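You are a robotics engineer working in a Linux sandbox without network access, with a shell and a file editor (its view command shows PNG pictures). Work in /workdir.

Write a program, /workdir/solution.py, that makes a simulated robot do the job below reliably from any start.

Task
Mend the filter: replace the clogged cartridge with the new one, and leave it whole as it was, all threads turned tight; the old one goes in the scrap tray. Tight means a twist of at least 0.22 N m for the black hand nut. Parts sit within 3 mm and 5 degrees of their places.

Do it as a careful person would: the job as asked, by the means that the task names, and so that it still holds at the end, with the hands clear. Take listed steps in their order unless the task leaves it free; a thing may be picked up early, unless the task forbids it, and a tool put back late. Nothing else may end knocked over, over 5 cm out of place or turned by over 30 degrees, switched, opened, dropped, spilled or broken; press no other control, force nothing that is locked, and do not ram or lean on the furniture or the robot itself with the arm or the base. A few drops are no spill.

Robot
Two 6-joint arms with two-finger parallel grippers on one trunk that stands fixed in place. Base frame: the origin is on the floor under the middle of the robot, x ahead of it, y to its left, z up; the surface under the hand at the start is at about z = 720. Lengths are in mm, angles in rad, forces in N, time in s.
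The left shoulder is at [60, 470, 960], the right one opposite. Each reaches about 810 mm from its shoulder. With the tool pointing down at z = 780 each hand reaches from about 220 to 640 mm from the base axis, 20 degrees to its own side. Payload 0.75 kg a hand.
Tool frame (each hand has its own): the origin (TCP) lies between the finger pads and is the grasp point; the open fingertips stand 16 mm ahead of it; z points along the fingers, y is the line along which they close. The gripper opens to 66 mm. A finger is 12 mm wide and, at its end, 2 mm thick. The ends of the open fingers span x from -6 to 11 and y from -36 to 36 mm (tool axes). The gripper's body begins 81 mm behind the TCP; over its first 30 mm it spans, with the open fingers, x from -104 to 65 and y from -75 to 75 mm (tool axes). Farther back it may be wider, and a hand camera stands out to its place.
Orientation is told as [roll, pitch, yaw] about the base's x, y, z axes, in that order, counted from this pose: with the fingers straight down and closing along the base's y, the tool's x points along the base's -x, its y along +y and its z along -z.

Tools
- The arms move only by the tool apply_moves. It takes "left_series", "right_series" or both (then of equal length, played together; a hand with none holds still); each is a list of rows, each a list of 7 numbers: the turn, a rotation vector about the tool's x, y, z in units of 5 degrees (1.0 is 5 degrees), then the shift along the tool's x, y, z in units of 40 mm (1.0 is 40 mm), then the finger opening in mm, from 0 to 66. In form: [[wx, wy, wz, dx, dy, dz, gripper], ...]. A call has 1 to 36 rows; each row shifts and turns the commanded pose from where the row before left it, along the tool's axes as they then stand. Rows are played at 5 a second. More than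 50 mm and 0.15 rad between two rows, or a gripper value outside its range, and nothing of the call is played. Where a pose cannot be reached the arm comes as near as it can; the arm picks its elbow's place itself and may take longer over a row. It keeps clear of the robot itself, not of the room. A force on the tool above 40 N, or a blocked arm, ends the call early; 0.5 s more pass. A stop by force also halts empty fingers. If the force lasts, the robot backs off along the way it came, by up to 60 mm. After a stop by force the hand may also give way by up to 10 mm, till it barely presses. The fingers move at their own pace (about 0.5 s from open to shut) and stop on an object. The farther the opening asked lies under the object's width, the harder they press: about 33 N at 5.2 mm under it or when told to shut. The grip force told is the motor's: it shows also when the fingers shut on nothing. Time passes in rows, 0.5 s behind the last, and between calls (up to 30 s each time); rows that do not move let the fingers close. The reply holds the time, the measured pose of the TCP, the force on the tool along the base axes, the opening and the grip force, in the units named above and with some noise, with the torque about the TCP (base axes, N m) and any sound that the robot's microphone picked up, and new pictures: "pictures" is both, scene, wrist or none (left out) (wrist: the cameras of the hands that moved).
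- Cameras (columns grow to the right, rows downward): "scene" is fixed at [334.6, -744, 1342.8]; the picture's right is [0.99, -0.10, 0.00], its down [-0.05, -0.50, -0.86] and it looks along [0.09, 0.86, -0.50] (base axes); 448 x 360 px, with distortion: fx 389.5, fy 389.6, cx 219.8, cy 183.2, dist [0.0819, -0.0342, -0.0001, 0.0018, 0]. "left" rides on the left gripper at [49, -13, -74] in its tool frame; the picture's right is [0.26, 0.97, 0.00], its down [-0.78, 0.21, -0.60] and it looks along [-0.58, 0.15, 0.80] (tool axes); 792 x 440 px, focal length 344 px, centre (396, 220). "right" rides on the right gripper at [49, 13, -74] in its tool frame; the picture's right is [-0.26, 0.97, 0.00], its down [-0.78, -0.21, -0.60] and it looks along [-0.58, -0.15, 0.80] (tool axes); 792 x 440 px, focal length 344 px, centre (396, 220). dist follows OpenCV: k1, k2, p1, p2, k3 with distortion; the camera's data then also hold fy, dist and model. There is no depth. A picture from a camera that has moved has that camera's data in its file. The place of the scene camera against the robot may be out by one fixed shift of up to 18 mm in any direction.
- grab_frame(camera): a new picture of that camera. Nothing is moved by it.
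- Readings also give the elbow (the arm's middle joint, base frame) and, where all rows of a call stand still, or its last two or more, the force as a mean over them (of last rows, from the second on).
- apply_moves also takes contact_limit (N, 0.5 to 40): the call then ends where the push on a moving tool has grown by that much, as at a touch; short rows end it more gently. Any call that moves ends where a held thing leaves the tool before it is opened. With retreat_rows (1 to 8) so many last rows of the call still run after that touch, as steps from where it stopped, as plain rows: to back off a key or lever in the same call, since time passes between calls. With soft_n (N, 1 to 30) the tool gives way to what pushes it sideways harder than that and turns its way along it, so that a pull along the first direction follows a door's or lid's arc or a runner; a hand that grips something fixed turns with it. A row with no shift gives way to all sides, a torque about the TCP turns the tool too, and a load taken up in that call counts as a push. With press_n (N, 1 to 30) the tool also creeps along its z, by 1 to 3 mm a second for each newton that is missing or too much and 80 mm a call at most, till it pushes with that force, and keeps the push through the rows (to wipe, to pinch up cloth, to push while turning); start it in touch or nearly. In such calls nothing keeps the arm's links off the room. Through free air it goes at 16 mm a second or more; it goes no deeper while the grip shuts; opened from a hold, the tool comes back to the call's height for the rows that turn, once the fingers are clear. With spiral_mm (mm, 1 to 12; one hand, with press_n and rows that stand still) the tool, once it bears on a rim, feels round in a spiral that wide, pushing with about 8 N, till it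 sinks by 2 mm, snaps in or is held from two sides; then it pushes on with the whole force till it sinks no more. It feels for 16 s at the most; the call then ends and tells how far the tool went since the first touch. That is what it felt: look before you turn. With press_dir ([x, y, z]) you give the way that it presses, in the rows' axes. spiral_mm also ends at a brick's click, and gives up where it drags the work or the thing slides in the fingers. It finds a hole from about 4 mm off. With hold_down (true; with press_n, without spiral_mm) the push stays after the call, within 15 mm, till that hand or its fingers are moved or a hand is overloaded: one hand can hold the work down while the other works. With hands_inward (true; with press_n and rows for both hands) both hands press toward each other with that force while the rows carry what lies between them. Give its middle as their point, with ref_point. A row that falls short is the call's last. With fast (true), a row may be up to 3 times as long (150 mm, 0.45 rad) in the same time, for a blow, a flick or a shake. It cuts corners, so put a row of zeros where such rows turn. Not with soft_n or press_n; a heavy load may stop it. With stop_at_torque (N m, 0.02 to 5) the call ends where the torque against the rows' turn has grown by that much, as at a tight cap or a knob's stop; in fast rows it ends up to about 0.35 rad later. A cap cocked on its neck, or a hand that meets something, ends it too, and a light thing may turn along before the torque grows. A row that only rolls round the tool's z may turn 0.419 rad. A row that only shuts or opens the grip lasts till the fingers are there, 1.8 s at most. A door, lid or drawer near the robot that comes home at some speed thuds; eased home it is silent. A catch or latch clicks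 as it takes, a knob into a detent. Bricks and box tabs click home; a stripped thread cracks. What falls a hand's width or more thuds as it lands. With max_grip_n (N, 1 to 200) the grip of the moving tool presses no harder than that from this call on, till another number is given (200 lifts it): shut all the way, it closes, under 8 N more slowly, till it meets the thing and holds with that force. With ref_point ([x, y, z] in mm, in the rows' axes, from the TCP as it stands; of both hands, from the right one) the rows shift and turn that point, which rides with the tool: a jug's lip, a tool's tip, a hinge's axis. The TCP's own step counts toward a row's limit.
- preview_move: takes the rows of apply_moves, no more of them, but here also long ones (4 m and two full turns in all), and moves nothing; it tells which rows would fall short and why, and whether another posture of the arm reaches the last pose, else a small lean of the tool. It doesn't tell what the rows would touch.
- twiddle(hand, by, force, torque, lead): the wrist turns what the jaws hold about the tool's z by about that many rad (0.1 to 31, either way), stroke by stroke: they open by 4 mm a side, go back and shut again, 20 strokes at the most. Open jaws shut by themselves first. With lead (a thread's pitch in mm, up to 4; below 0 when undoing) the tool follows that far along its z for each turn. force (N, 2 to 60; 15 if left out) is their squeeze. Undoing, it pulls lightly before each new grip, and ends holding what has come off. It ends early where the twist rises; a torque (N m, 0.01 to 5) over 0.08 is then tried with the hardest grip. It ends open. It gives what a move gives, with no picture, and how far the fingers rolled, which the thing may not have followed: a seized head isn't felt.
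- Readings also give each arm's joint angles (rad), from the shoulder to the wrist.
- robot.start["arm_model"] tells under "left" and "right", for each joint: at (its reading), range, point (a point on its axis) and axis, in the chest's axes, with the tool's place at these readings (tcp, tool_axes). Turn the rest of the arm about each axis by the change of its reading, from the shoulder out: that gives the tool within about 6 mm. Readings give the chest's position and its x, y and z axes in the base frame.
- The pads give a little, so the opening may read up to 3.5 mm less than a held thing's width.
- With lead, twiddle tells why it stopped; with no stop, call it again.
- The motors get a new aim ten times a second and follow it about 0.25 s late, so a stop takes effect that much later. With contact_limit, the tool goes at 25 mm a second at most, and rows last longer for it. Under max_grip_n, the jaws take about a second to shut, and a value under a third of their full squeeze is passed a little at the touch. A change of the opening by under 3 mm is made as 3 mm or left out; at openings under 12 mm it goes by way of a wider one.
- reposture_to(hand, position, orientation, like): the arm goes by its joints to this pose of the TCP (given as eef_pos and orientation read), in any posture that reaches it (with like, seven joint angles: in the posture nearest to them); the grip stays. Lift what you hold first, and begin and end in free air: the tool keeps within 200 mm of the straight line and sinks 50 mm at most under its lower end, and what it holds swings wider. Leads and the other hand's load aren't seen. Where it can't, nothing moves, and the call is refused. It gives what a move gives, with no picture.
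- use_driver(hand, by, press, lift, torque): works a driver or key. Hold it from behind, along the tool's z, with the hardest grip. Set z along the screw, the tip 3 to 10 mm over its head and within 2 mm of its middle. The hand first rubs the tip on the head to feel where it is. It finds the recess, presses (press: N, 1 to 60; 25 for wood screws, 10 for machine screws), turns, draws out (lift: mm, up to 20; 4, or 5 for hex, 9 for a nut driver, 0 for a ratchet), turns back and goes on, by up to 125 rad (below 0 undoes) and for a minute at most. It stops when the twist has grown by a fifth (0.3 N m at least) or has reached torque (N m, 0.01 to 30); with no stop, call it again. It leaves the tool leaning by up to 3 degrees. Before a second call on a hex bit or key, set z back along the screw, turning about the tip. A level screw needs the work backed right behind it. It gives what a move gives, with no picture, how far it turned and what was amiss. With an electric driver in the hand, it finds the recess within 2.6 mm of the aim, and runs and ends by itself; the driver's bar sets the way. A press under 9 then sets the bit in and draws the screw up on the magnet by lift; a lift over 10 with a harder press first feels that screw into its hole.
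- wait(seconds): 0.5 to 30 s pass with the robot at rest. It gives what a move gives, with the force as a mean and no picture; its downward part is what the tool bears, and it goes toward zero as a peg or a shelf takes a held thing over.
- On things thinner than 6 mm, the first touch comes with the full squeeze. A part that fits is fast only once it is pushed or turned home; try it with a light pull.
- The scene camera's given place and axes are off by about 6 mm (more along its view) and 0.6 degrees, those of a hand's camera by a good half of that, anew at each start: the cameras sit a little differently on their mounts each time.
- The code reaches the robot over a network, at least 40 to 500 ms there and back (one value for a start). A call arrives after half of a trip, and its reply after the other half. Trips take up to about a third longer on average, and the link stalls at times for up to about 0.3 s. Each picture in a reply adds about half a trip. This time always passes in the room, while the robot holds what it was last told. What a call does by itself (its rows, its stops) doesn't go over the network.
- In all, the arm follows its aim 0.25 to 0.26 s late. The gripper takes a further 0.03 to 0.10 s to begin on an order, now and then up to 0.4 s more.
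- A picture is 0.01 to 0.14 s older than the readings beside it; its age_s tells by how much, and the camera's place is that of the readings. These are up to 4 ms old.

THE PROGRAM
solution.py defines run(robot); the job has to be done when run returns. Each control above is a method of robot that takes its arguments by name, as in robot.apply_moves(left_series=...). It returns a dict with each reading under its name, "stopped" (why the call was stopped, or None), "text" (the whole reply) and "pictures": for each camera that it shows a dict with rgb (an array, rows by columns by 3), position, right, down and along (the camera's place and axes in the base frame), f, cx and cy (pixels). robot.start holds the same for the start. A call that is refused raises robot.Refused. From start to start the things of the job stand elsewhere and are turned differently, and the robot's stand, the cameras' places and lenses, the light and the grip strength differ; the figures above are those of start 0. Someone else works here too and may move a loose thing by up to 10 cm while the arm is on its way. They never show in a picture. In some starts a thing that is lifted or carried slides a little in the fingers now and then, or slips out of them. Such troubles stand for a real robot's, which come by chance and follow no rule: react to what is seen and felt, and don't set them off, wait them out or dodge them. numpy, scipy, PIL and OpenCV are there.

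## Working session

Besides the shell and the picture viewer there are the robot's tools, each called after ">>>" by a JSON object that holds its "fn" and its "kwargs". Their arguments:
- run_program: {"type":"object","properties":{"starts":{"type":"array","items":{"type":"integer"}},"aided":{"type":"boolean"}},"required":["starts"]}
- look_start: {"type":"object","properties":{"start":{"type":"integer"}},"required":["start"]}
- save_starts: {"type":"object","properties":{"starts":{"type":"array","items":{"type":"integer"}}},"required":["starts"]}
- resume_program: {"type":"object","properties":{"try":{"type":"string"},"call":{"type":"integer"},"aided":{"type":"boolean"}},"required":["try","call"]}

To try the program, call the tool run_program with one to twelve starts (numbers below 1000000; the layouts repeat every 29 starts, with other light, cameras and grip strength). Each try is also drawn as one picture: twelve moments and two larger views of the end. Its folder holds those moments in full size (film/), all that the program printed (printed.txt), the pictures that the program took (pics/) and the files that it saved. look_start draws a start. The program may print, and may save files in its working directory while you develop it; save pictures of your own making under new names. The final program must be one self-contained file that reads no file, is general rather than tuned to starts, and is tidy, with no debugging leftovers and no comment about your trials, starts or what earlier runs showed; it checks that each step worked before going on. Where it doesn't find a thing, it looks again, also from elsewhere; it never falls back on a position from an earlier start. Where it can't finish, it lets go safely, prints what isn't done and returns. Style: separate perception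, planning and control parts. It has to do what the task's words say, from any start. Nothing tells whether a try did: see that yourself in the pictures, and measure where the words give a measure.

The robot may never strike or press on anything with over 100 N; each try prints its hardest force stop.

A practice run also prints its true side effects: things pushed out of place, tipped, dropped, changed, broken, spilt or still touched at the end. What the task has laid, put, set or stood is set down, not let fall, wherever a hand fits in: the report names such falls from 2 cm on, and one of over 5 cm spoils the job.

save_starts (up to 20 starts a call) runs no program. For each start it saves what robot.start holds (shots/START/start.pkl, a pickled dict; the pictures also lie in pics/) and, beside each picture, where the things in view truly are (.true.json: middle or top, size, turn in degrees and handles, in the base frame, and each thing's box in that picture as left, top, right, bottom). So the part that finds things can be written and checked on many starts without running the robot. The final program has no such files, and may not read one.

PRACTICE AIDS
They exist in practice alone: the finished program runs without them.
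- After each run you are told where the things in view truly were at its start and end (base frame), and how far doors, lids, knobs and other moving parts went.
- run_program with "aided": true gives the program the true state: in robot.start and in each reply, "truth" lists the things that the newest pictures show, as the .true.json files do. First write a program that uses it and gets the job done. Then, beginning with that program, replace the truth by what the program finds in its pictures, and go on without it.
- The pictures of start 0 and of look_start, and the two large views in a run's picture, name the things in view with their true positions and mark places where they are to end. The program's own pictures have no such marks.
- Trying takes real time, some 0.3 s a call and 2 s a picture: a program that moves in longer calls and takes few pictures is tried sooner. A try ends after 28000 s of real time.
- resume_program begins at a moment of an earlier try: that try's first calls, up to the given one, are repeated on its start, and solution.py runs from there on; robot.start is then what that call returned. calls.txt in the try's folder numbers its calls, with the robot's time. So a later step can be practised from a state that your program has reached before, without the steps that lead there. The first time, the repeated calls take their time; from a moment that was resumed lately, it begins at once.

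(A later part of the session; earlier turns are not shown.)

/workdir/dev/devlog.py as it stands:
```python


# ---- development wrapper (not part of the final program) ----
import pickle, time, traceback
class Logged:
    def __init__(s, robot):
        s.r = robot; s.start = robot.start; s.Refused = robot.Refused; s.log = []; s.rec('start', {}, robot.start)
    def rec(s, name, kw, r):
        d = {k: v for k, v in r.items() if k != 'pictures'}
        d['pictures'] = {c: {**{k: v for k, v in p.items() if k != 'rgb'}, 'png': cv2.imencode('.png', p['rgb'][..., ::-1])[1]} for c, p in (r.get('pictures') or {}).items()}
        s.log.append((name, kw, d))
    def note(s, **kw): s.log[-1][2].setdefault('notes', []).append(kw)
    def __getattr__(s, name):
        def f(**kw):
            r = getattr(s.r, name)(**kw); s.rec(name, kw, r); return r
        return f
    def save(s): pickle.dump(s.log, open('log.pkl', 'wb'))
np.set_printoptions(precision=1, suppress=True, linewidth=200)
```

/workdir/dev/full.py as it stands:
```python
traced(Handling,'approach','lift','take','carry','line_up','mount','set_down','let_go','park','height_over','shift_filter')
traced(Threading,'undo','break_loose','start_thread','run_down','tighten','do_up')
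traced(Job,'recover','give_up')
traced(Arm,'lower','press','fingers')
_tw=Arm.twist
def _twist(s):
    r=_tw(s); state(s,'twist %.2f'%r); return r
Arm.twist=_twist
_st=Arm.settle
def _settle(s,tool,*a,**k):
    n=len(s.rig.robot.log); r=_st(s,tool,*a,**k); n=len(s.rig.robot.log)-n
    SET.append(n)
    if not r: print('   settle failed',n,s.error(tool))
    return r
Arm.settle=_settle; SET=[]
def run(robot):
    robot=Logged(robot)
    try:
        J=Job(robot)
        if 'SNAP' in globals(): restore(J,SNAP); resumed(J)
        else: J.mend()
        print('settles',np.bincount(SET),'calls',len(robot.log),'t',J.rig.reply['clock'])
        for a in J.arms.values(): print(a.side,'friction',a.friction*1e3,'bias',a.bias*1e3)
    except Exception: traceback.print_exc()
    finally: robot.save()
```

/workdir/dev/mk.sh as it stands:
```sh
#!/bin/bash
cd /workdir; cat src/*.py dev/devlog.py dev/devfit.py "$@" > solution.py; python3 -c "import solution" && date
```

```bash
cd /workdir && dev/mk.sh dev/full.py && cat dev/p.sh dev/devfit.py
```

```text
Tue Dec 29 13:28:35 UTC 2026
#!/bin/bash
# compact view of a run's printed.txt
sed 's/water fil/B/; s/clear fil/H/; s/black han/N/; s/clogged c/O/; s/new cartr/W/; s/  */ /g; s/\. / /g; s/\.0 / /g; s/ -> None//; s/\[ /[/g' /workdir/runs/$1*/printed.txt | cut -c1-${2:-170}
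np.set_printoptions(precision=1, suppress=True, linewidth=200)
_run0=Fit.run; FITS=[]
def _run(s,*a,**k):
    r=_run0(s,*a,**k)
    if r is not None and not (r and isinstance(s.things[0],Hand)): FITS.append('%s%s %d %.2f %.1f'%(s.things[0].name[:4].strip(),'' if r else ' NO',s.count,s.support,s.surprise))
    return r
Fit.run=_run
def snapshot(J):
    S=J.scene
    return dict(cov=S.belief.covariance.copy(),frames=[(S.belief.frames.index(f.parent) if f.parent else None,f.local) for f in S.belief.frames],known=[t.known for t in S.things.values()],
        readings=[h.linkage.reading for h in S.hands.values()],gaps=[h.gap for h in S.hands.values()],bare=S.bare.copy(),wood=dict(S.wood),
        arms=[{k:np.copy(v) if isinstance(v,np.ndarray) else v for k,v in vars(a).items() if k not in('rig','hand')} for a in J.arms.values()])
def restore(J,st):
    S=J.scene; F=S.belief.frames; S.belief.covariance=st['cov'].astype(float)
    for f,(p,l) in zip(F,st['frames']): f.parent=None if p is None else F[p]; f.local=l
    for t,k in zip(S.things.values(),st['known']): t.known=k
    for h,r,g in zip(S.hands.values(),st['readings'],st['gaps']): h.linkage.reading=r; h.gap=g
    S.bare=st['bare']; S.wood=st['wood']
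    for a,v in zip(J.arms.values(),st['arms']): vars(a).update(v)
_look0=Looking.look
def _look(s,arm,*a,**k):
    FITS.clear(); r=_look0(s,arm,*a,**k); rb=s.rig.robot
    print('#%d'%(len(rb.log)-1),arm.side[0],' | '.join(FITS[:9]),*['  [%s %s lean %.1f]'%(t.name[:4],t.position()-s.base.position(),np.degrees(lean(t.pose()))) for t in s.scene.things.values() if isinstance(t.parent,Hand)])
    if VERBOSE: truth(s.rig,VERBOSE)
    rb.note(state=snapshot(s))
    return r
Looking.look=_look
VERBOSE=[]
def traced(cls,*names):
    for n in names:
        def wrap(f,n=n):
            def g(s,*a,**k):
                rig=s.rig; tag=' '.join(str(getattr(x,'name',getattr(x,'side',''))) if not isinstance(x,(int,float)) else '%.2f'%x for x in a)
                if cls is not Arm: print('#%d t%.0f > %s %s'%(len(rig.robot.log)-1,rig.reply['clock'],n,tag))
                r=f(s,*a,**k)
                if cls is Arm: state(s,'%s %s -> %s'%(n,tag,str(r)[:60]))
                elif isinstance(r,(bool,float,np.bool_)): print('    < %s %s'%(n,r))
                return r
            return g
        if hasattr(cls,n): setattr(cls,n,wrap(getattr(cls,n)))
def show(S,names):
    for n in names:
        t=S.things[n]; print('   ',n,t.position(),'yaw %.1f'%np.degrees(np.arctan2(t.pose()[1,0],t.pose()[0,0])))
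def truth(rig,names):
    d=rig.robot.log[-1][2]; ts=d.get('truth',[]); b=[t for t in ts if 'base' in t['name']]; o=np.zeros(3)
    if b: y=np.radians(b[0]['yaw']); o=np.array(b[0]['centre'])-rot(UP*y)@[43.3,9,77]
    print('      T',*['%s %s y%s t%s |'%(t['name'][:9],np.array(t['centre'])-(o if 'base' not in t['name'] else 0),t['yaw'],t.get('tilt')) for t in ts if 'centre' in t and any(n in t['name'] for n in names)])
def state(arm,tag=''):
    print('#%d'%(len(arm.rig.robot.log)-1),tag,arm.hand.position(),'Fz',arm.value('ft_force')[2],'Tz',arm.value('wrist_torque')[2],'gap',arm.hand.gap,'q5 %.3f'%arm.hand.linkage.reading[5],(arm.rig.reply['stopped'] or '')[:120])
```

>>> {"fn": "run_program", "kwargs": {"starts": [73,83]}}

```text
start 73: the program ran to its end; ended at 774 s after 453 calls; force stops 1, the hardest at 40 N; side effects: none; picture: runs/023_start73/film.png
truly, at the start (base frame, mm): water filter base middle [507.0, 69.0, 797.0], turned -136.0 degrees; new cartridge middle [561.0, -261.0, 770.0], turned 149.0 degrees; clear filter housing middle [531.0, 105.0, 805.0], turned -136.0 degrees; black hand nut middle [531.0, 105.0, 877.0], turned -136.0 degrees; clogged cartridge middle [531.0, 105.0, 804.0], turned -136.0 degrees; filter scrap top [610.0, 290.0, 724.0], turned -87.0 degrees; scrap tray middle [610.0, 290.0, 737.0], turned -87.0 degrees
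truly, at the end (base frame, mm): water filter base middle [511.0, 67.0, 797.0], turned -131.0 degrees; new cartridge middle [532.0, 105.0, 804.0], turned 179.0 degrees; clear filter housing middle [532.0, 106.0, 805.0], turned -126.0 degrees; black hand nut middle [532.0, 106.0, 877.0], turned -37.0 degrees; clogged cartridge middle [607.0, 291.0, 774.0], turned -138.0 degrees; filter scrap top [610.0, 290.0, 724.0], turned -87.0 degrees
 0.5 Tz -0.01 gap 35.3 q5 -2.611 
#386 twist 0.09 [494.6 148.  888.2] Fz 11.6 Tz 0.08 gap 35.0 q5 2.578 
#388 fingers 52.00 -> 52.1 [494.6 147.9 888.5] Fz -2.8 Tz 0.04 gap 52.1 q5 2.579 
#390 l base 445 0.84 1.1 | tray 59 0.95 0.5
#391 fingers 0.00 -> 35.0 [493.9 147.8 888.6] Fz -0.7 Tz 0.01 gap 35.0 q5 -2.612 
#393 twist 0.05 [494.6 147.9 887.1] Fz 3.7 Tz 0.07 gap 35.0 q5 2.580 
#395 fingers 52.00 -> 51.8 [494.6 147.9 887.1] Fz 0.3 Tz -0.03 gap 51.8 q5 2.582 
#397 l base 448 0.83 1.5 | tray 60 0.93 0.9
#401 fingers 0.00 -> 34.7 [494.7 147.9 890. ] Fz -0.1 Tz -0.04 gap 34.7 q5 -2.608 
#403 twist 0.01 [495.9 147.6 888.8] Fz 4.9 Tz 0.02 gap 34.7 q5 2.583 
#405 fingers 52.00 -> 51.8 [496.  147.2 888.8] Fz 0.7 Tz 0.02 gap 51.8 q5 2.589 
#407 l base 446 0.84 1.1 | tray 59 0.93 0.7
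#408 fingers 0.00 -> 35.0 [495.3 147.3 889.3] Fz -0.6 Tz 0.02 gap 35.0 q5 -2.610 
#410 twist 0.04 [496.3 147.2 888.1] Fz 4.7 Tz 0.05 gap 35.0 q5 2.580 
#412 fingers 52.00 -> 51.8 [496.7 147.  888.5] Fz 1.7 Tz 0.01 gap 51.8 q5 2.582 
#414 l base 441 0.83 2.3 | tray 61 0.93 0.5
#416 fingers 0.00 -> 35.3 [496.  147.5 888.5] Fz 4.3 Tz 0.0 gap 35.3 q5 -2.610 
#420 fingers 52.00 -> 52.1 [496.2 145.9 887.9] Fz 1.9 Tz 0.02 gap 52.1 q5 -0.758 
#423 l base 454 0.82 3.4 | tray 60 0.93 0.3
#424 fingers 0.00 -> 35.8 [495.8 145.5 888.2] Fz 1.4 Tz 0.01 gap 35.8 q5 -2.615 
    < run_down True
#424 t722 > tighten left
#426 twist 0.56 [495.8 145.6 888. ] Fz 9.7 Tz 0.57 gap 35.8 q5 -2.576 
    < tighten True
    < do_up True
#427 t726 > let_go left nut
#429 fingers 66.00 -> 65.8 [495.7 145.2 888. ] Fz 1.2 Tz -0.02 gap 65.8 q5 -2.573 
#431 l base 412 0.84 1.4 | tray 81 0.99 0.7
#431 t730 > shift_filter 
#431 t730 > approach left nut 
#435 l base 291 0.95 1.7 | tray 222 0.97 1.2
#437 l base 376 0.88 1.2 | tray 243 0.87 0.9
   settle failed 3 [-0.1 -1.3 -0.2]
    < approach True
#443 fingers 0.00 -> 35.8 [495.8 147.1 885.5] Fz 0.2 Tz 0.03 gap 35.8 q5 -0.023 
#448 press 8.00 -> 0.0007076717781728803 [535.5 110.9 885.1] Fz 1.1 Tz -0.05 gap 35.8 q5 -0.027 
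#448 lower  -> True [535.5 110.9 885.1] Fz 1.1 Tz -0.05 gap 35.8 q5 -0.027 
#448 t765 > let_go left nut
#450 fingers 66.00 -> 65.8 [535.3 110.4 885.1] Fz -1.1 Tz 0.01 gap 65.8 q5 -0.025 
#452 l base 383 0.90 1.2 | tray 122 0.97 0.6
The filter is mended.
settles [30 13  3  3  2  2] calls 454 t 774.1
left friction [ 2.3 15.6  7.8  3.1  3.6  2.4] bias [ 0.9 -1.8  1.5  0.2 -0.5  0.4]
right friction [1.  9.5 7.4 1.8 4.1 2. ] bias [ 0.4 -4.7  1.5 -1.3 -2.2 -0.2]

start 83: the program ran to its end; ended at 711 s after 425 calls; force stops 0; side effects: none; picture: runs/023_start83/film.png
truly, at the start (base frame, mm): water filter base middle [388.0, -113.0, 797.0], turned -107.0 degrees; new cartridge middle [519.0, -47.0, 770.0], turned -173.0 degrees; clear filter housing middle [392.0, -69.0, 805.0], turned -107.0 degrees; black hand nut middle [392.0, -69.0, 877.0], turned -107.0 degrees; clogged cartridge middle [392.0, -69.0, 804.0], turned -107.0 degrees; filter scrap top [560.0, 140.0, 724.0], turned -87.0 degrees; scrap tray middle [560.0, 140.0, 737.0], turned -87.0 degrees
truly, at the end (base frame, mm): water filter base middle [393.0, -114.0, 797.0], turned -101.0 degrees; new cartridge middle [393.0, -71.0, 804.0], turned -173.0 degrees; clear filter housing middle [393.0, -71.0, 805.0], turned -104.0 degrees; black hand nut middle [392.0, -71.0, 877.0], turned -95.0 degrees; clogged cartridge middle [563.0, 139.0, 774.0], turned -74.0 degrees; filter scrap top [560.0, 140.0, 724.0], turned -87.0 degrees
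7.8 -79.5 894. ] Fz -2.4 Tz -0.03 gap 52.1 q5 2.580 
#355 r base 431 0.81 1.6
#358 fingers 0.00 -> 34.9 [397.2 -78.3 892.8] Fz 0.7 Tz 0.02 gap 34.9 q5 -2.602 
#360 twist 0.06 [397.3 -77.7 891.7] Fz 5.2 Tz 0.05 gap 34.9 q5 2.584 
#362 fingers 52.00 -> 51.8 [397.3 -77.7 891.7] Fz -0.9 Tz -0.01 gap 51.8 q5 2.587 
#364 r base 457 0.81 2.4
#365 fingers 0.00 -> 34.9 [397.7 -77.8 891.8] Fz 0.5 Tz 0.0 gap 34.9 q5 -2.600 
#367 twist 0.01 [397.2 -77.5 890.5] Fz 8.8 Tz 0.03 gap 34.9 q5 2.594 
#369 fingers 52.00 -> 51.8 [397.2 -77.5 890.6] Fz -1.3 Tz -0.02 gap 51.8 q5 2.595 
#371 r base 458 0.81 1.6
#373 fingers 0.00 -> 34.9 [397.9 -77.8 891. ] Fz -0.4 Tz 0.03 gap 34.9 q5 -2.595 
#375 twist -0.00 [397.  -77.3 889.8] Fz 6.3 Tz 0.01 gap 34.9 q5 2.595 
#377 fingers 52.00 -> 51.9 [397.1 -77.2 889.9] Fz -1.8 Tz -0.01 gap 51.9 q5 2.596 
#379 r base 463 0.80 1.8
#381 fingers 0.00 -> 35.1 [397.8 -77.6 889.7] Fz 0.0 Tz -0.01 gap 35.1 q5 -2.600 
#383 twist 0.08 [397.1 -77.3 888.7] Fz 6.9 Tz 0.1 gap 35.1 q5 2.591 
#385 fingers 52.00 -> 52.1 [397.3 -77.3 888.6] Fz -1.2 Tz -0.02 gap 52.1 q5 2.593 
#387 r base 462 0.80 1.8
#388 fingers 0.00 -> 35.3 [397.8 -78.  889.8] Fz 1.5 Tz -0.01 gap 35.3 q5 -2.602 
#390 twist 0.06 [397.4 -77.7 888.5] Fz 8.1 Tz 0.07 gap 35.1 q5 2.594 
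#392 fingers 52.00 -> 52.2 [397.4 -77.6 888.5] Fz -1.5 Tz -0.04 gap 52.2 q5 2.596 
#394 r base 454 0.79 1.6
#396 fingers 0.00 -> 35.6 [397.8 -77.7 888.8] Fz -0.2 Tz 0.01 gap 35.6 q5 -2.596 
#398 twist 0.03 [397.2 -76.6 887.5] Fz 4.2 Tz 0.01 gap 35.6 q5 2.588 
#400 fingers 52.00 -> 52.5 [396.7 -77.1 887.6] Fz -2.6 Tz -0.01 gap 52.5 q5 2.589 
#402 r base 470 0.81 1.7
#404 fingers 0.00 -> 35.6 [397.7 -77.1 888.6] Fz -0.2 Tz 0.0 gap 35.6 q5 -2.604 
#408 fingers 52.00 -> 51.7 [395.9 -75.5 888. ] Fz 2.0 Tz 0.02 gap 51.7 q5 -0.832 
#411 r base 459 0.80 4.0
#415 fingers 0.00 -> 34.9 [396.5 -75.3 885.1] Fz 0.0 Tz 0.02 gap 34.9 q5 -2.591 
    < run_down True
#415 t693 > tighten right
#417 twist 0.35 [396.6 -75.  884.9] Fz 13.2 Tz 0.34 gap 34.9 q5 -2.533 
#418 twist 0.51 [396.5 -74.8 884.9] Fz 13.2 Tz 0.51 gap 34.9 q5 -2.441 
    < tighten True
    < do_up True
#419 t698 > let_go right nut
#421 fingers 66.00 -> 65.8 [396.  -75.1 885. ] Fz -2.3 Tz -0.03 gap 65.8 q5 -2.437 
#423 r base 424 0.84 2.1
The filter is mended.
settles [22 14  4  5  1] calls 426 t 711.3
left friction [ 2.7 12.6  5.1  1.1  4.6  1.8] bias [-0.2 -2.   1.2  0.8 -0.4 -1.4]
right friction [ 3.1 13.3  7.2  2.   4.   2.6] bias [ 0.4  0.8 -2.7 -0.1  3.3 -1.2]
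```

```bash
cd /workdir && ls runs | tail -4 && dev/p.sh 023_start73 150 | grep -v "fingers\|^#[0-9]* [lr] " | head -150
```

```text
021_start51
022_start44
023_start73
023_start83
#24 t49 > shift_filter 
#24 t49 > approach left nut 
 < approach True
Trouble: the left arm was stopped: stopped in row 6 (left hand): the force on the tool passed its limit at 40 N (the readings are from after the stop)
#36 t68 > recover 
#41 t74 > shift_filter 
#41 t74 > approach left nut 
 < approach True
#54 press 8.00 -> 0.10500681715632254 [490.6 146.7 885.2] Fz -1.4 Tz 0.08 gap 35.3 q5 -0.043 
#54 lower -> True [490.6 146.7 885.2] Fz -1.4 Tz 0.08 gap 35.3 q5 -0.043 
#54 t97 > let_go left nut
#58 t101 > approach left nut 
 < approach True
#70 t119 > undo left
#70 t119 > break_loose left
#80 twist -0.06 [491.4 146.7 884.2] Fz 11 Tz -0.07 gap 35 q5 2.140 
#126 t226 > lift left nut
 < lift True
#132 t233 > park left nut 
#132 t233 > carry left nut 
#136 t245 > set_down left nut 
#142 press 8.00 -> -0.09660509366619863 [400.5 319.6 742 ] Fz -1 Tz 0.05 gap 35.6 q5 0.068 
#142 lower -> True [400.5 319.6 742 ] Fz -1 Tz 0.05 gap 35.6 q5 0.068 
#142 t255 > let_go left nut
#146 t259 > take housing
#146 t259 > approach left housing 
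 < approach True
#157 t280 > lift left housing
 < lift True
#163 t288 > park left housing 
#163 t288 > carry left housing 
#166 t297 > set_down left housing 
#172 press 8.00 -> 0.0029114103643905764 [405.3 398.4 814.3] Fz -3.2 Tz -0.08 gap 58.8 q5 -0.122 
#172 lower -> True [405.3 398.4 814.3] Fz -3.2 Tz -0.08 gap 58.8 q5 -0.122 
#172 t308 > let_go left housing
#176 t313 > take old cartridge 
#176 t313 > approach left old cartridge 
 < approach False
#179 t318 > approach left old cartridge 
 < approach True
#191 t338 > lift left old cartridge
 < lift True
#197 t347 > carry left old cartridge 
#200 t355 > set_down left old cartridge 
#207 press 8.00 -> -0.27357123299350405 [609.5 296.3 799.4] Fz -2.8 Tz -0.04 gap 43.1 q5 -0.092 
#207 lower -> True [609.5 296.3 799.4] Fz -2.8 Tz -0.04 gap 43.1 q5 -0.092 
#207 t366 > let_go left old cartridge
#211 t370 > take Widge 
#211 t370 > approach right Widge 
 < approach True
#222 t391 > lift right Widge
 < lift True
#224 t393 > park right Widge 
#224 t393 > carry right Widge 
#227 t399 > set_down right Widge 
#233 press 8.00 -> 0.0015618945906226145 [398.9 -106.7 796.6] Fz -0.8 Tz -0.06 gap 43.1 q5 -0.080 
#233 lower -> True [398.9 -106.7 796.6] Fz -0.8 Tz -0.06 gap 43.1 q5 -0.080 
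#233 t409 > let_go right Widge
#237 t413 > take Widge 
#237 t413 > approach left Widge 
 < approach True
#250 t437 > lift left Widge
 < lift True
#252 t439 > carry left Widge 
#256 t449 > mount left Widge 
#256 t449 > line_up left Widge 130.00 
 settle failed 5 [-0.7 0.5 -1.1]
#268 lower 9.00 -> False [491.1 144.1 940.2] Fz -3.7 Tz 0.11 gap 43.1 q5 0.548 
#268 t464 > line_up left Widge 26.00 
#284 press 8.00 -> -0.06352506487371556 [491.9 143.2 831.4] Fz -1.2 Tz -0.02 gap 43.1 q5 0.902 
#284 lower 4.50 -> True [491.9 143.2 831.4] Fz -1.2 Tz -0.02 gap 43.1 q5 0.902 
#284 t487 > height_over left Widge 
 < height_over 0.2560918050209011
#286 t487 > let_go left Widge
#290 t492 > take housing 
#290 t492 > approach left housing 
 < approach True
#300 t511 > lift left housing
 < lift True
#302 t513 > carry left housing 
#306 t523 > mount left housing 
#306 t523 > line_up left housing 134.00 
#315 lower 9.00 -> False [488.5 145.6 929.7] Fz -4.2 Tz 0.01 gap 58.8 q5 0.010 
#315 t535 > line_up left housing 24.00 
#329 press 8.00 -> -0.08295529088582043 [490.9 144.8 837.1] Fz -1.4 Tz 0.05 gap 58.8 q5 0.007 
#329 lower 4.50 -> True [490.9 144.8 837.1] Fz -1.4 Tz 0.05 gap 58.8 q5 0.007 
#329 t555 > height_over left housing 
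 < height_over 0.23145166345102552
#331 t555 > let_go left housing
#335 t560 > start_thread 
#335 t560 > take nut 
#335 t560 > approach left nut 
 < approach True
#344 t577 > lift left nut
 < lift True
#346 t579 > carry left nut 
#351 t591 > mount left nut 
#351 t591 > line_up left nut 10.00 
#357 press 8.00 -> 7.029096055096261 [490 148.9 894.2] Fz -6.6 Tz -0.01 gap 35.8 q5 -2.597 
#359 press 8.00 -> 0.009527193877374884 [491.4 147.4 893.2] Fz -2.1 Tz 0.05 gap 35.8 q5 -2.595 
#359 lower 4.50 -> True [491.4 147.4 893.2] Fz -2.1 Tz 0.05 gap 35.8 q5 -2.595 
#359 t601 > height_over left nut 
 < height_over 0.6707900628714469
#361 t601 > do_up left
#361 t601 > run_down left
#363 twist 0.01 [494.4 147.6 891.5] Fz 7.2 Tz 0.01 gap 35.8 q5 2.593 
#372 twist 0.05 [493.3 148.1 891.1] Fz 7.5 Tz 0.05 gap 35.8 q5 2.577 
#379 twist 0.02 [493.4 148 890 ] Fz 6.7 Tz 0.02 gap 35.6 q5 2.577 
#386 twist 0.09 [494.6 148 888.2] Fz 11.6 Tz 0.08 gap 35 q5 2.578 
#393 twist 0.05 [494.6 147.9 887.1] Fz 3.7 Tz 0.07 gap 35 q5 2.580 
#403 twist 0.01 [495.9 147.6 888.8] Fz 4.9 Tz 0.02 gap 34.7 q5 2.583 
#410 twist 0.04 [496.3 147.2 888.1] Fz 4.7 Tz 0.05 gap 35 q5 2.580 
 < run_down True
#424 t722 > tighten left
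#426 twist 0.56 [495.8 145.6 888 ] Fz 9.7 Tz 0.57 gap 35.8 q5 -2.576 
 < tighten True
 < do_up True
#427 t726 > let_go left nut
#431 t730 > shift_filter 
#431 t730 > approach left nut 
 settle failed 3 [-0.1 -1.3 -0.2]
 < approach True
#448 press 8.00 -> 0.0007076717781728803 [535.5 110.9 885.1] Fz 1.1 Tz -0.05 gap 35.8 q5 -0.027 
#448 lower -> True [535.5 110.9 885.1] Fz 1.1 Tz -0.05 gap 35.8 q5 -0.027 
#448 t765 > let_go left nut
The filter is mended.
settles [30 13 3 3 2 2] calls 454 t 774.1
left friction [2.3 15.6 7.8 3.1 3.6 2.4] bias [0.9 -1.8 1.5 0.2 -0.5 0.4]
right friction [1 9.5 7.4 1.8 4.1 2 ] bias [0.4 -4.7 1.5 -1.3 -2.2 -0.2]
```

View /workdir/runs/023_start73/film.png

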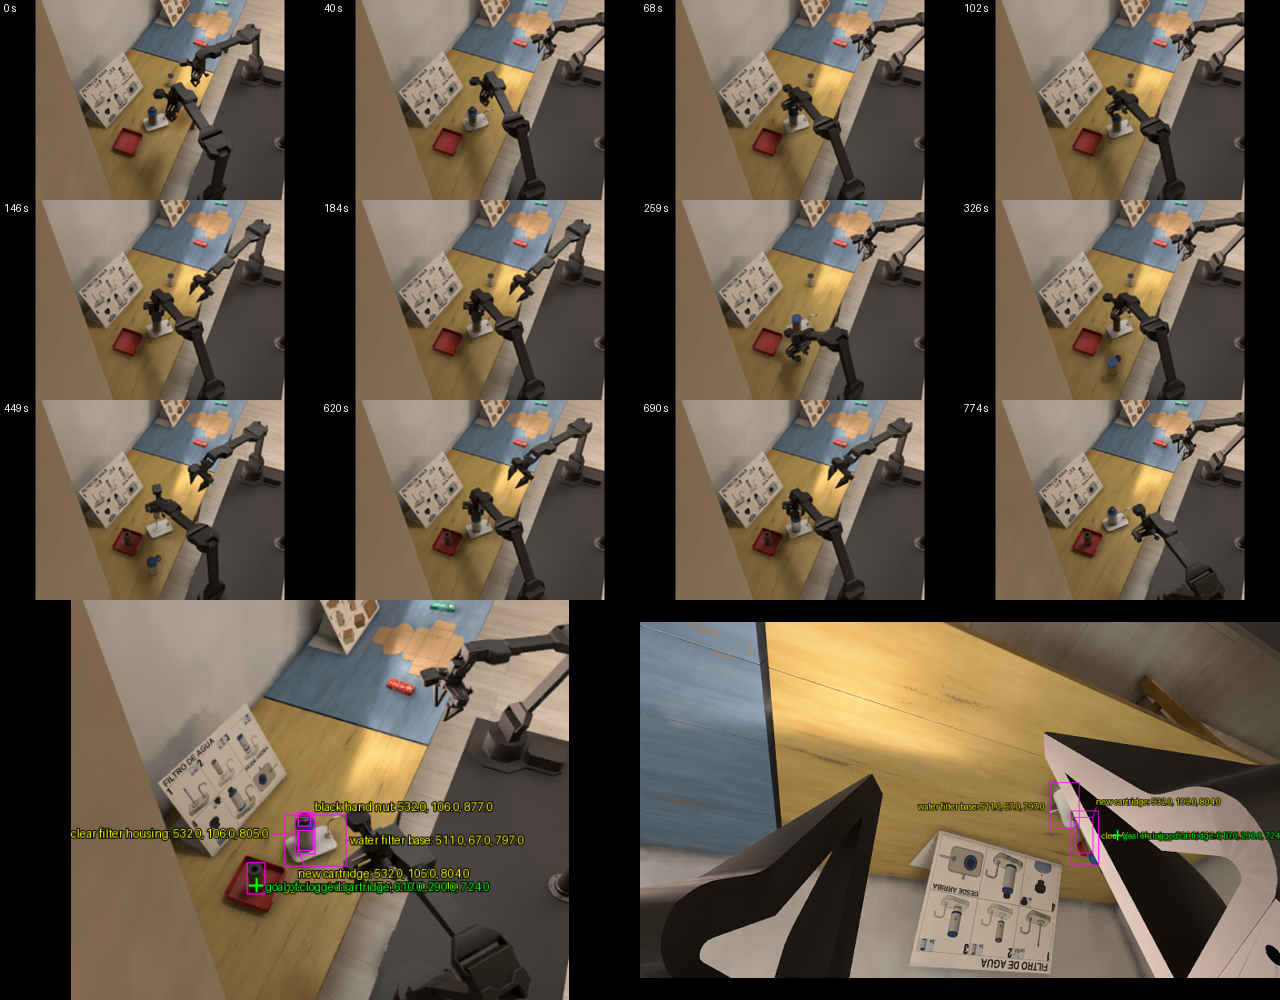

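```bash
cd /workdir && export OMP_NUM_THREADS=1 && cat dev/tr.py && python3 dev/tr.py 023_start73 24 58 2>&1 | cut -c1-220 | tail -50
```

```text
# compact trace: truth of base/nut at each look along with calls
exec(open('/workdir/dev/core.py').read())
L=load(sys.argv[1]); a,b=(int(x) for x in sys.argv[2:4]); last=None
for i,(nm,kw,d) in list(enumerate(L))[a:b]:
    T={t['name']:t for t in d.get('truth',[])}
    s=''
    if nm=='apply_moves':
        h=[k for k in kw if k.endswith('_series')][0][:-7]; R=np.array(kw[h+'_series'])
        s='%s n%d roll %.2f g%d %s pos %s F %s Tz %.2f q5 %.2f gap %.1f %s'%(h[0],len(R),R[:,2].sum()*np.radians(5),R[-1,6],kw.get('stop_at_torque',''),np.array(d[h+'_eef_pos']),np.array(d[h+'_ft_force']).round(),d[h+'_wrist_torque'][2],d[h+'_joint angles'][6],d[h+'_finger_gap'],(d['stopped'] or '')[:18])
    elif nm=='grab_frame':
        s='look '+kw['camera'][0]
        B=T.get('water filter base')
        if B:
            y=np.radians(B['yaw']); r=np.array(B['centre'])-rot(UP*y)@[43.3,9,77]; s+=' rod %s y%d t%s'%(r,B['yaw'],B['tilt'])
        for k,n in (('black hand nut','N'),('clear filter housing','H')):
            if k in T: s+=' %s %s y%d t%s'%(n,np.array(T[k]['centre']),T[k]['yaw'],T[k]['tilt'])
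        for n in d.get('notes',[]):
            if 'state' in n:
                fr=n['state']['frames']; S=Scene(); k=S.belief.frames.index(S.things['base']); s+=' est %s y%.0f'%(fr[k][1][:2,3],yaw(fr[k][1])); k=S.belief.frames.index(S.things['nut']); s+=' nh %.1f'%(fr[k][1][2,3]-144)
    else: s=nm
    print(i,s.replace('. ',' ').replace('  ',' ').replace('  ',' ').replace('[ ','['))
24 look l est [534.2 110.6] y-46 nh -0.2
25 reposture_to
26 l n6 roll -0.00 g66 pos [518.7 117.5 982.4] F [-4 4 -2.] Tz -0.05 q5 0.02 gap 66.1 
27 look l est [534.5 110.4] y-46 nh -0.3
28 l n6 roll -0.01 g66 pos [524.6 110.6 917.6] F [-15 9 -4.] Tz 0.00 q5 0.02 gap 66.1 
29 look l est [535.1 110 ] y-47 nh -0.3
30 l n4 roll -0.00 g66 pos [527.2 111 918 ] F [-2 2 -1.] Tz 0.00 q5 0.02 gap 66.1 
31 l n6 roll 0.01 g66 pos [529.2 109.6 894.9] F [-15 13 -4.] Tz -0.01 q5 0.02 gap 66.1 
32 l n4 roll -0.00 g66 pos [532.5 106.8 887.9] F [6 -4 1.] Tz -0.02 q5 0.02 gap 66.1 
33 l n4 roll -0.00 g66 pos [530.5 108.1 884.8] F [-12 9 -3.] Tz 0.01 q5 0.02 gap 66.1 
34 l n2 roll 0.00 g0 pos [531.7 107.8 885 ] F [-4 3 1.] Tz -0.03 q5 0.02 gap 35.3 
35 l n8 roll 0.00 g0 pos [530.2 109.2 894.6] F [-3 2 -15.] Tz 0.00 q5 0.02 gap 35.3 
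36 l n14 roll -0.01 g0 pos [521.9 116.4 885.5] F [-19 13 -4.] Tz 0.02 q5 0.01 gap 35.3 stopped in row 6 (
37 reposture_to
38 l n2 roll 0.00 g66 pos [522.1 116.1 885.1] F [-1 2 0.] Tz -0.02 q5 0.01 gap 66.1 
39 l n8 roll 0.00 g66 pos [513.1 120.4 954.8] F [-7 5 -4.] Tz 0.03 q5 0.01 gap 66.1 
40 reposture_to
41 r n2 roll 0.00 g66 pos [268.1 -323.9 1054.2] F [-2 -1 0.] Tz -0.01 q5 -0.02 gap 66.1 
42 reposture_to
43 l n5 roll 0.00 g66 pos [518 117.1 979.8] F [-10 6 -4.] Tz 0.03 q5 0.02 gap 66.1 
44 look l est [526.7 116.7] y-74 nh -0.3
45 l n6 roll -0.01 g66 pos [518.5 117 914.9] F [2 -1 -2.] Tz 0.01 q5 0.02 gap 66.1 
46 look l est [527.1 116.4] y-73 nh -0.3
47 l n6 roll -0.00 g66 pos [521.3 115.9 895.1] F [-8 5 -1.] Tz -0.01 q5 0.02 gap 66.1 
48 l n4 roll -0.00 g66 pos [523.3 114.9 884.7] F [-0 1 -1.] Tz 0.01 q5 0.02 gap 66.1 
49 l n2 roll 0.00 g0 pos [523.2 114.7 884.8] F [-2 1 0.] Tz -0.03 q5 0.02 gap 35.3 
50 l n8 roll -0.00 g0 pos [521.6 116.6 894.1] F [-1 2 -15.] Tz 0.04 q5 0.02 gap 35.3 
51 l n14 roll -0.00 g0 pos [484.3 146.2 886.2] F [29 -23 -13.] Tz 0.08 q5 0.04 gap 35.3 
52 l n5 roll 0.00 g0 pos [485.9 144.8 885.5] F [19 -15 -5.] Tz 0.06 q5 0.03 gap 35.3 
53 l n4 roll -0.00 g0 pos [487.5 144.3 884.7] F [-4 3 -2.] Tz 0.18 q5 0.04 gap 35.3 
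54 l n6 roll -0.02 g0 pos [487.7 144.1 884.6] F [-1 -1 -1.] Tz 0.08 q5 0.04 gap 35.3 
55 l n1 roll 0.00 g0 pos [487.6 144.1 884.7] F [-7 4 -3.] Tz 0.04 q5 0.04 gap 35.3 
56 l n2 roll 0.00 g66 pos [487 144.6 884.6] F [-6 5 -0.] Tz -0.01 q5 0.04 gap 66.1 
57 l n6 roll 0.00 g66 pos [481.6 148.2 920.6] F [-8 6 -4.] Tz -0.01 q5 0.04 gap 66.1 
```

```bash
cd /workdir && dev/p.sh 023_start83 130 | grep -v "fingers\|^#[0-9]* [lr] \|twist -*0.0" | head -120
```

```text
#24 t48 > approach right nut 
 < approach True
#34 t63 > undo right
#34 t63 > break_loose right
#95 t173 > lift right nut
 < lift True
#101 t181 > park right nut 
#101 t181 > carry right nut 
#105 t192 > set_down right nut 
#112 press 8.00 -> 0.11720226814782109 [482.8 -328.6 740.5] Fz -5 Tz 0.06 gap 35.6 q5 -0.047 
#112 lower -> True [482.8 -328.6 740.5] Fz -5 Tz 0.06 gap 35.6 q5 -0.047 
#112 t204 > let_go right nut
#116 t208 > take housing
#116 t208 > approach right housing 
 < approach True
#129 t229 > lift right housing
 < lift True
#135 t238 > park right housing 
#135 t238 > carry right housing 
#138 t248 > set_down right housing 
#144 press 8.00 -> 0.012399061748510576 [413.1 -469.5 811.3] Fz -3.3 Tz 0.03 gap 57.8 q5 0.106 
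#144 lower -> True [413.1 -469.5 811.3] Fz -3.3 Tz 0.03 gap 57.8 q5 0.106 
#144 t258 > let_go right housing
#148 t263 > take old cartridge 
#148 t263 > approach left old cartridge 
 < approach True
#163 t290 > lift left old cartridge
 < lift False
Trouble: the old cartridge does not come off
#166 t294 > recover 
#171 t301 > take old cartridge 
#171 t301 > approach left old cartridge 
 < approach True
#183 t319 > lift left old cartridge
 < lift False
Trouble: the old cartridge does not come off
#186 t324 > recover 
#191 t330 > take old cartridge 
#191 t330 > approach left old cartridge 
 < approach True
#202 t347 > lift left old cartridge
 < lift True
#208 t356 > carry left old cartridge 
#215 t369 > set_down left old cartridge 
#222 press 8.00 -> 0.09909903214429505 [564.4 136.1 800.3] Fz -2.3 Tz -0.02 gap 43 q5 0.001 
#222 lower -> True [564.4 136.1 800.3] Fz -2.3 Tz -0.02 gap 43 q5 0.001 
#222 t381 > let_go left old cartridge
#226 t385 > take Widge 
#226 t385 > approach right Widge 
 < approach True
#236 t403 > lift right Widge
 < lift True
#238 t404 > carry right Widge 
#242 t413 > mount right Widge 
#242 t413 > line_up right Widge 130.00 
#248 lower 9.00 -> False [397.4 -77.5 937.3] Fz -2.4 Tz 0.04 gap 43.3 q5 0.061 
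#248 t421 > line_up right Widge 26.00 
#262 press 8.00 -> 2.924767738091873 [397.2 -78 832.4] Fz -5 Tz -0.04 gap 43.3 q5 0.068 
#262 lower 4.50 -> True [397.2 -78 832.4] Fz -5 Tz -0.04 gap 43.3 q5 0.068 
#262 t441 > height_over right Widge 
 < height_over 0.5995401447623863
#264 t441 > let_go right Widge
#268 t447 > take housing 
#268 t447 > approach right housing 
 < approach True
#279 t467 > lift right housing
 < lift True
#281 t469 > carry right housing 
#287 t482 > mount right housing 
#287 t482 > line_up right housing 134.00 
#296 lower 9.00 -> False [397.1 -77.5 928.8] Fz 1.2 Tz 0.02 gap 58.1 q5 -0.003 
#296 t495 > line_up right housing 24.00 
#309 press 8.00 -> 0.6016099960110068 [398 -76.9 839 ] Fz -1.2 Tz 0.02 gap 58.1 q5 -0.010 
#309 lower 4.50 -> True [398 -76.9 839 ] Fz -1.2 Tz 0.02 gap 58.1 q5 -0.010 
#309 t514 > height_over right housing 
 < height_over 0.9671639555512002
#311 t514 > let_go right housing
#315 t520 > start_thread 
#315 t520 > take nut 
#315 t520 > approach right nut 
 < approach False
#321 t532 > approach right nut 
 < approach True
#332 t547 > lift right nut
 < lift True
#334 t549 > carry right nut 
#340 t563 > mount right nut 
#340 t563 > line_up right nut 10.00 
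#347 press 8.00 -> -0.08572286002106466 [396.3 -78.8 895.3] Fz -5.2 Tz 0.01 gap 35.1 q5 -2.613 
#347 lower 4.50 -> True [396.3 -78.8 895.3] Fz -5.2 Tz 0.01 gap 35.1 q5 -2.613 
#347 t572 > height_over right nut 
 < height_over 1.0223879495783876
#349 t572 > do_up right
#349 t572 > run_down right
 < run_down True
#415 t693 > tighten right
#417 twist 0.35 [396.6 -75 884.9] Fz 13.2 Tz 0.34 gap 34.9 q5 -2.533 
#418 twist 0.51 [396.5 -74.8 884.9] Fz 13.2 Tz 0.51 gap 34.9 q5 -2.441 
 < tighten True
 < do_up True
#419 t698 > let_go right nut
The filter is mended.
settles [22 14 4 5 1] calls 426 t 711.3
left friction [2.7 12.6 5.1 1.1 4.6 1.8] bias [-0.2 -2 1.2 0.8 -0.4 -1.4]
right friction [3.1 13.3 7.2 2 4 2.6] bias [0.4 0.8 -2.7 -0.1 3.3 -1.2]
```

```bash
cd /workdir && export OMP_NUM_THREADS=1 && python3 dev/tr.py 023_start83 148 208 2>&1 | cut -c1-150 | tail -62; cat dev/z.py dev/trv.py dev/core.py
```

```text
148 look r est [398.1 -78.9] y-97 nh 576.0
149 r n14 roll -0.70 g66 pos [265.1 -318.8 1064.2] F [-2 -3 2.] Tz 0.00 q5 -0.00 gap 65.9 
150 reposture_to
151 l n19 roll 0.37 g66 pos [361.1 -16.3 923.9] F [-1 3 -2.] Tz 0.05 q5 0.09 gap 65.9 
152 look l est [397.8 -79.1] y-97 nh 576.0
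153 l n6 roll -0.00 g66 pos [379.3 -48.2 870.5] F [-6 8 -2.] Tz 0.01 q5 0.10 gap 65.9 
154 look l est [397.7 -79.1] y-97 nh 576.0
155 l n4 roll 0.00 g66 pos [379.6 -49.6 871.6] F [-6 8 -2.] Tz -0.03 q5 0.10 gap 65.9 
156 l n6 roll -0.00 g66 pos [386.3 -61.6 852.1] F [-2 3 -1.] Tz -0.02 q5 0.10 gap 65.9 
157 l n6 roll 0.00 g66 pos [395.7 -75.5 829.2] F [5 -8 0.] Tz 0.07 q5 0.10 gap 65.9 
158 l n4 roll 0.00 g66 pos [395.3 -75.6 829.1] F [2 -3 -1.] Tz -0.05 q5 0.09 gap 65.9 
159 l n4 roll -0.00 g66 pos [395.3 -75.5 829 ] F [2 -2 -1.] Tz -0.01 q5 0.09 gap 65.9 
160 l n4 roll 0.00 g66 pos [395.2 -73.9 827.9] F [-2 3 -2.] Tz 0.00 q5 0.10 gap 65.9 
161 r n10 roll -0.19 g66 pos [214.6 -246.7 933.5] F [4 3 -4.] Tz 0.04 q5 0.46 gap 65.9 
162 look r est [397.8 -78.9] y-97 nh 576.0
163 l n2 roll 0.00 g0 pos [395.2 -74.2 828.2] F [5 -6 -0.] Tz 0.04 q5 0.09 gap 43.0 
164 l n6 roll 0.01 g0 pos [394.1 -73 829.3] F [1 -1 -5.] Tz 0.05 q5 0.08 gap 43.0 
165 look r est [397.8 -78.8] y-97 nh 576.0
166 l n4 roll 0.00 g0 pos [394.8 -73.9 828.4] F [2 -2 -0.] Tz 0.02 q5 0.08 gap 43.0 
167 reposture_to
168 l n2 roll 0.00 g66 pos [394.3 -73.4 827.9] F [-6 8 -1.] Tz 0.00 q5 0.08 gap 65.9 
169 l n8 roll 0.00 g66 pos [374.3 -41 881.5] F [4 -7 -2.] Tz -0.02 q5 0.08 gap 65.9 
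170 reposture_to
171 r n2 roll 0.00 g66 pos [214.5 -246.7 933.9] F [2 2 -1.] Tz 0.02 q5 0.46 gap 65.9 
172 r n10 roll 0.19 g66 pos [265.7 -317 1057.3] F [1 2 -1.] Tz 0.00 q5 0.00 gap 65.9 
173 reposture_to
174 l n6 roll -0.01 g66 pos [361 -17.3 922.2] F [7 -11 -0.] Tz 0.02 q5 0.10 gap 65.9 
175 look l est [397.8 -79 ] y-97 nh 576.0
176 l n6 roll 0.00 g66 pos [380.9 -48.8 870.5] F [-3 6 -1.] Tz -0.01 q5 0.10 gap 65.9 
177 look l est [397.7 -79.1] y-97 nh 576.0
178 l n4 roll 0.00 g66 pos [380.8 -49.8 871.4] F [-0 2 -0.] Tz 0.06 q5 0.10 gap 65.9 
179 l n6 roll -0.00 g66 pos [387.1 -60.5 851.4] F [-1 1 -1.] Tz -0.02 q5 0.11 gap 65.9 
180 l n6 roll 0.00 g66 pos [393.4 -73.9 829.2] F [-1 2 -0.] Tz -0.02 q5 0.10 gap 65.9 
181 r n10 roll -0.19 g66 pos [215.3 -247 932.7] F [5 6 2.] Tz -0.07 q5 0.45 gap 65.9 
182 look r est [397.8 -78.9] y-97 nh 576.0
183 l n2 roll 0.00 g0 pos [394.2 -73.7 829.8] F [5 -6 1.] Tz 0.05 q5 0.10 gap 43.0 
184 l n6 roll -0.00 g0 pos [393.4 -72.1 831.5] F [6 -7 -7.] Tz 0.02 q5 0.11 gap 43.0 
185 look r est [397.6 -78.4] y-97 nh 576.0
186 l n4 roll 0.00 g0 pos [393.4 -73.1 831.4] F [-1 4 -1.] Tz -0.01 q5 0.11 gap 43.0 
187 reposture_to
188 l n2 roll 0.00 g66 pos [393.9 -72.8 831.4] F [1 0 -1.] Tz 0.01 q5 0.12 gap 65.9 
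189 l n8 roll -0.00 g66 pos [370 -39.5 886 ] F [-1 2 -3.] Tz 0.01 q5 0.12 gap 65.9 
190 reposture_to
191 r n2 roll 0.00 g66 pos [215.1 -247.8 932 ] F [2 4 -1.] Tz -0.03 q5 0.45 gap 65.9 
192 r n10 roll 0.19 g66 pos [268.2 -316.5 1057.7] F [4 3 1.] Tz -0.03 q5 -0.01 gap 65.9 
193 reposture_to
194 l n5 roll -0.01 g66 pos [360.7 -16.8 922.8] F [0 0 -1.] Tz -0.02 q5 0.09 gap 65.9 
195 look l est [397.5 -78.6] y-97 nh 576.0
196 l n6 roll -0.00 g66 pos [380.2 -49.5 871.7] F [2 -3 0.] Tz 0.00 q5 0.10 gap 65.9 
197 look l est [397.4 -78.7] y-97 nh 576.0
198 l n6 roll -0.00 g66 pos [385.6 -59.6 851.3] F [-3 7 -2.] Tz -0.01 q5 0.10 gap 65.9 
199 l n6 roll -0.00 g66 pos [394.7 -73.2 828.5] F [2 -4 -1.] Tz -0.06 q5 0.10 gap 65.9 
200 r n10 roll -0.19 g66 pos [215.8 -249.9 932.8] F [3 4 -4.] Tz 0.09 q5 0.42 gap 65.9 
201 look r est [397.4 -78.5] y-97 nh 576.0
202 l n2 roll 0.00 g0 pos [394.2 -73.2 828.9] F [-2 1 -0.] Tz -0.06 q5 0.10 gap 43.1 
203 l n6 roll 0.00 g0 pos [393 -71.6 831.6] F [3 -3 -6.] Tz 0.02 q5 0.10 gap 43.0 
204 look r est [397.3 -78.1] y-97 nh 576.0
205 l n8 roll -0.00 g0 pos [393.5 -73.1 844.9] F [6 -8 -4.] Tz 0.02 q5 0.09 gap 43.0 
206 look r est [397.2 -77.9] y-97 nh 576.0
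207 l n11 roll -0.00 g0 pos [394.9 -73 952.6] F [8 -13 -3.] Tz -0.01 q5 0.10 gap 43.0 
exec(open('/workdir/dev/core.py').read())
L=load(sys.argv[1]); ims=[]
for a in sys.argv[2:]:
    i,name,dz,half,*o=a.split(','); S,v=at(L,int(i)); t=[t for n,t in S.things.items() if n.startswith(name)][0]
    ims.append(zoom(S,v,apply(t.pose(),UP*float(dz)),float(half),over=not o)); cv2.putText(ims[-1],i,(3,14),0,.5,(0,255,255),1)
sheet(ims,min(4,len(ims)))
# refit and view: trv.py THING HALF RUN:look ...
exec(open('/workdir/dev/core.py').read())
ims=[]; C={}
for a in sys.argv[3:]:
    r,i=a.split(':'); i=int(i); L=C.setdefault(r,None) or load(r if '_' in r else '019_start'+r); C[r]=L; S,v=at(L,i); T=[t for n,t in S.things.items() if n.startswith(sys.argv[1])][0]; R=S.root(T)
    R.loosen(spread((2,2,0),(0,0,.03))); p0=T.position().copy()
    f=Fit(v,S.group(R),S.solids()); r=f.run(least_support=0); 
    im=zoom(S,v,apply(T.pose(),[0,0,T.height*.8 if T.name!='base' else 30]),float(sys.argv[2]),size=390); cv2.putText(im,'%d n%d s%.2f %s'%(i,f.count,f.support,T.position()-p0),(3,14),0,.5,(0,255,255),1); ims.append(im)
sheet(ims,4)
import glob,pickle,sys,json,time
for _f in sorted(glob.glob('/workdir/src/*.py')): exec(compile(open(_f).read(),_f,'exec'))
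np.set_printoptions(precision=1, suppress=True, linewidth=200)
def load(run):
    L=pickle.load(open(glob.glob(f'/workdir/runs/{run}*/log.pkl')[0],'rb'))
    return L
def rgb(p): return dict(p,rgb=cv2.imdecode(p['png'],1)[...,::-1].copy()) if 'png' in p else p
def reading(d,h): return pose(d[h+'_eef_pos'],Rotation.from_euler('xyz',d[h+'_orientation']).as_matrix()@FINGERS_DOWN)
def draw(S,view,things=None,s=1,gain=1.2,label=''):
    im=cv2.resize(np.clip(view.image[...,::-1]*gain,0,255).astype(np.uint8),None,fx=s,fy=s,interpolation=cv2.INTER_CUBIC)
    m=cv2.resize(view.clear.astype(np.uint8),None,fx=s,fy=s)==0; im[m]=im[m]*0.7+np.array([40,0,40])
    things=things or [t for t in S.things.values() if t.known]+[view.hand]
    for t,c,P,px,n in Fit(view,things,S.solids()).arcs():
        d,ok=view.edges(px,n,c.colour,2); ok=ok*(np.abs(d)<1.2)
        for p,o in zip(px,ok): cv2.circle(im,tuple(np.int32(((p+.5)*s-.5)*16)),14,(0,255,0) if o>.9 else (255,200,0) if o else (0,0,255),-1,16,4)
    im=im[::-1,::-1].copy(); cv2.putText(im,label,(3,14),0,.5,(0,255,255),1); return im
def sheet(ims,cols=2,f='/workdir/dev/m.png',sc=1):
    ims=[cv2.resize(i,None,fx=sc,fy=sc,interpolation=cv2.INTER_AREA) for i in ims]
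    H=max(i.shape[0] for i in ims);W=max(i.shape[1] for i in ims)
    ims=[np.pad(i,((0,H-i.shape[0]),(0,W-i.shape[1]),(0,0))) for i in ims]
    while len(ims)%cols: ims.append(ims[0]*0)
    cv2.imwrite(f,np.vstack([np.hstack(ims[i:i+cols]) for i in range(0,len(ims),cols)]))
def yaw(T): return np.degrees(np.arctan2(T[1,0],T[0,0]))
def at(L,i):
    """Scene and view at log entry i (a look)."""
    d=L[i][2]; st=[n['state'] for n in L[i][2].get('notes',[]) if 'state' in n]
    j=i
    while not st: j-=1; st=[n['state'] for n in L[j][2].get('notes',[]) if 'state' in n]
    st=st[-1]; S=Scene(); F=S.belief.frames; S.belief.covariance=st['cov'].astype(float)
    for f,(p,l) in zip(F,st['frames']): f.parent=None if p is None else F[p]; f.local=l
    for t,k in zip(S.things.values(),st['known']): t.known=k
    for h,r,g in zip(S.hands.values(),st['readings'],st['gaps']): h.linkage.reading=r; h.gap=g
    (c,p),=d['pictures'].items()
    if j!=i: return S,S.view(c,rgb(p))
    return S,View(rgb(p),S.hands[c],S.wood[c])
def zoom(S,v,X,half,size=400,over=True,gain=1.6):
    c,z=v.project(np.array(X,float)); w=int(half*v.focal/z); s=size/2/w
    M=np.array([[s,0,size/2-c[0]*s],[0,s,size/2-c[1]*s]]); im=cv2.warpAffine(np.clip(v.image[...,::-1]*gain,0,255).astype(np.uint8),M,(size,size),flags=cv2.INTER_CUBIC)
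    if over:
        for t,col,P,px,n in Fit(v,[t for t in S.things.values() if t.known],S.solids()).arcs():
            d,ok=v.edges(px,n,col.colour,2); ok=ok*(np.abs(d)<1.2)
            for p,o in zip(px,ok): cv2.circle(im,tuple(np.int32((M@np.r_[p,1])*16)),18,(0,255,0) if o>.9 else (255,200,0) if o else (0,0,255),-1,16,4)
    return im[::-1,::-1].copy()
```

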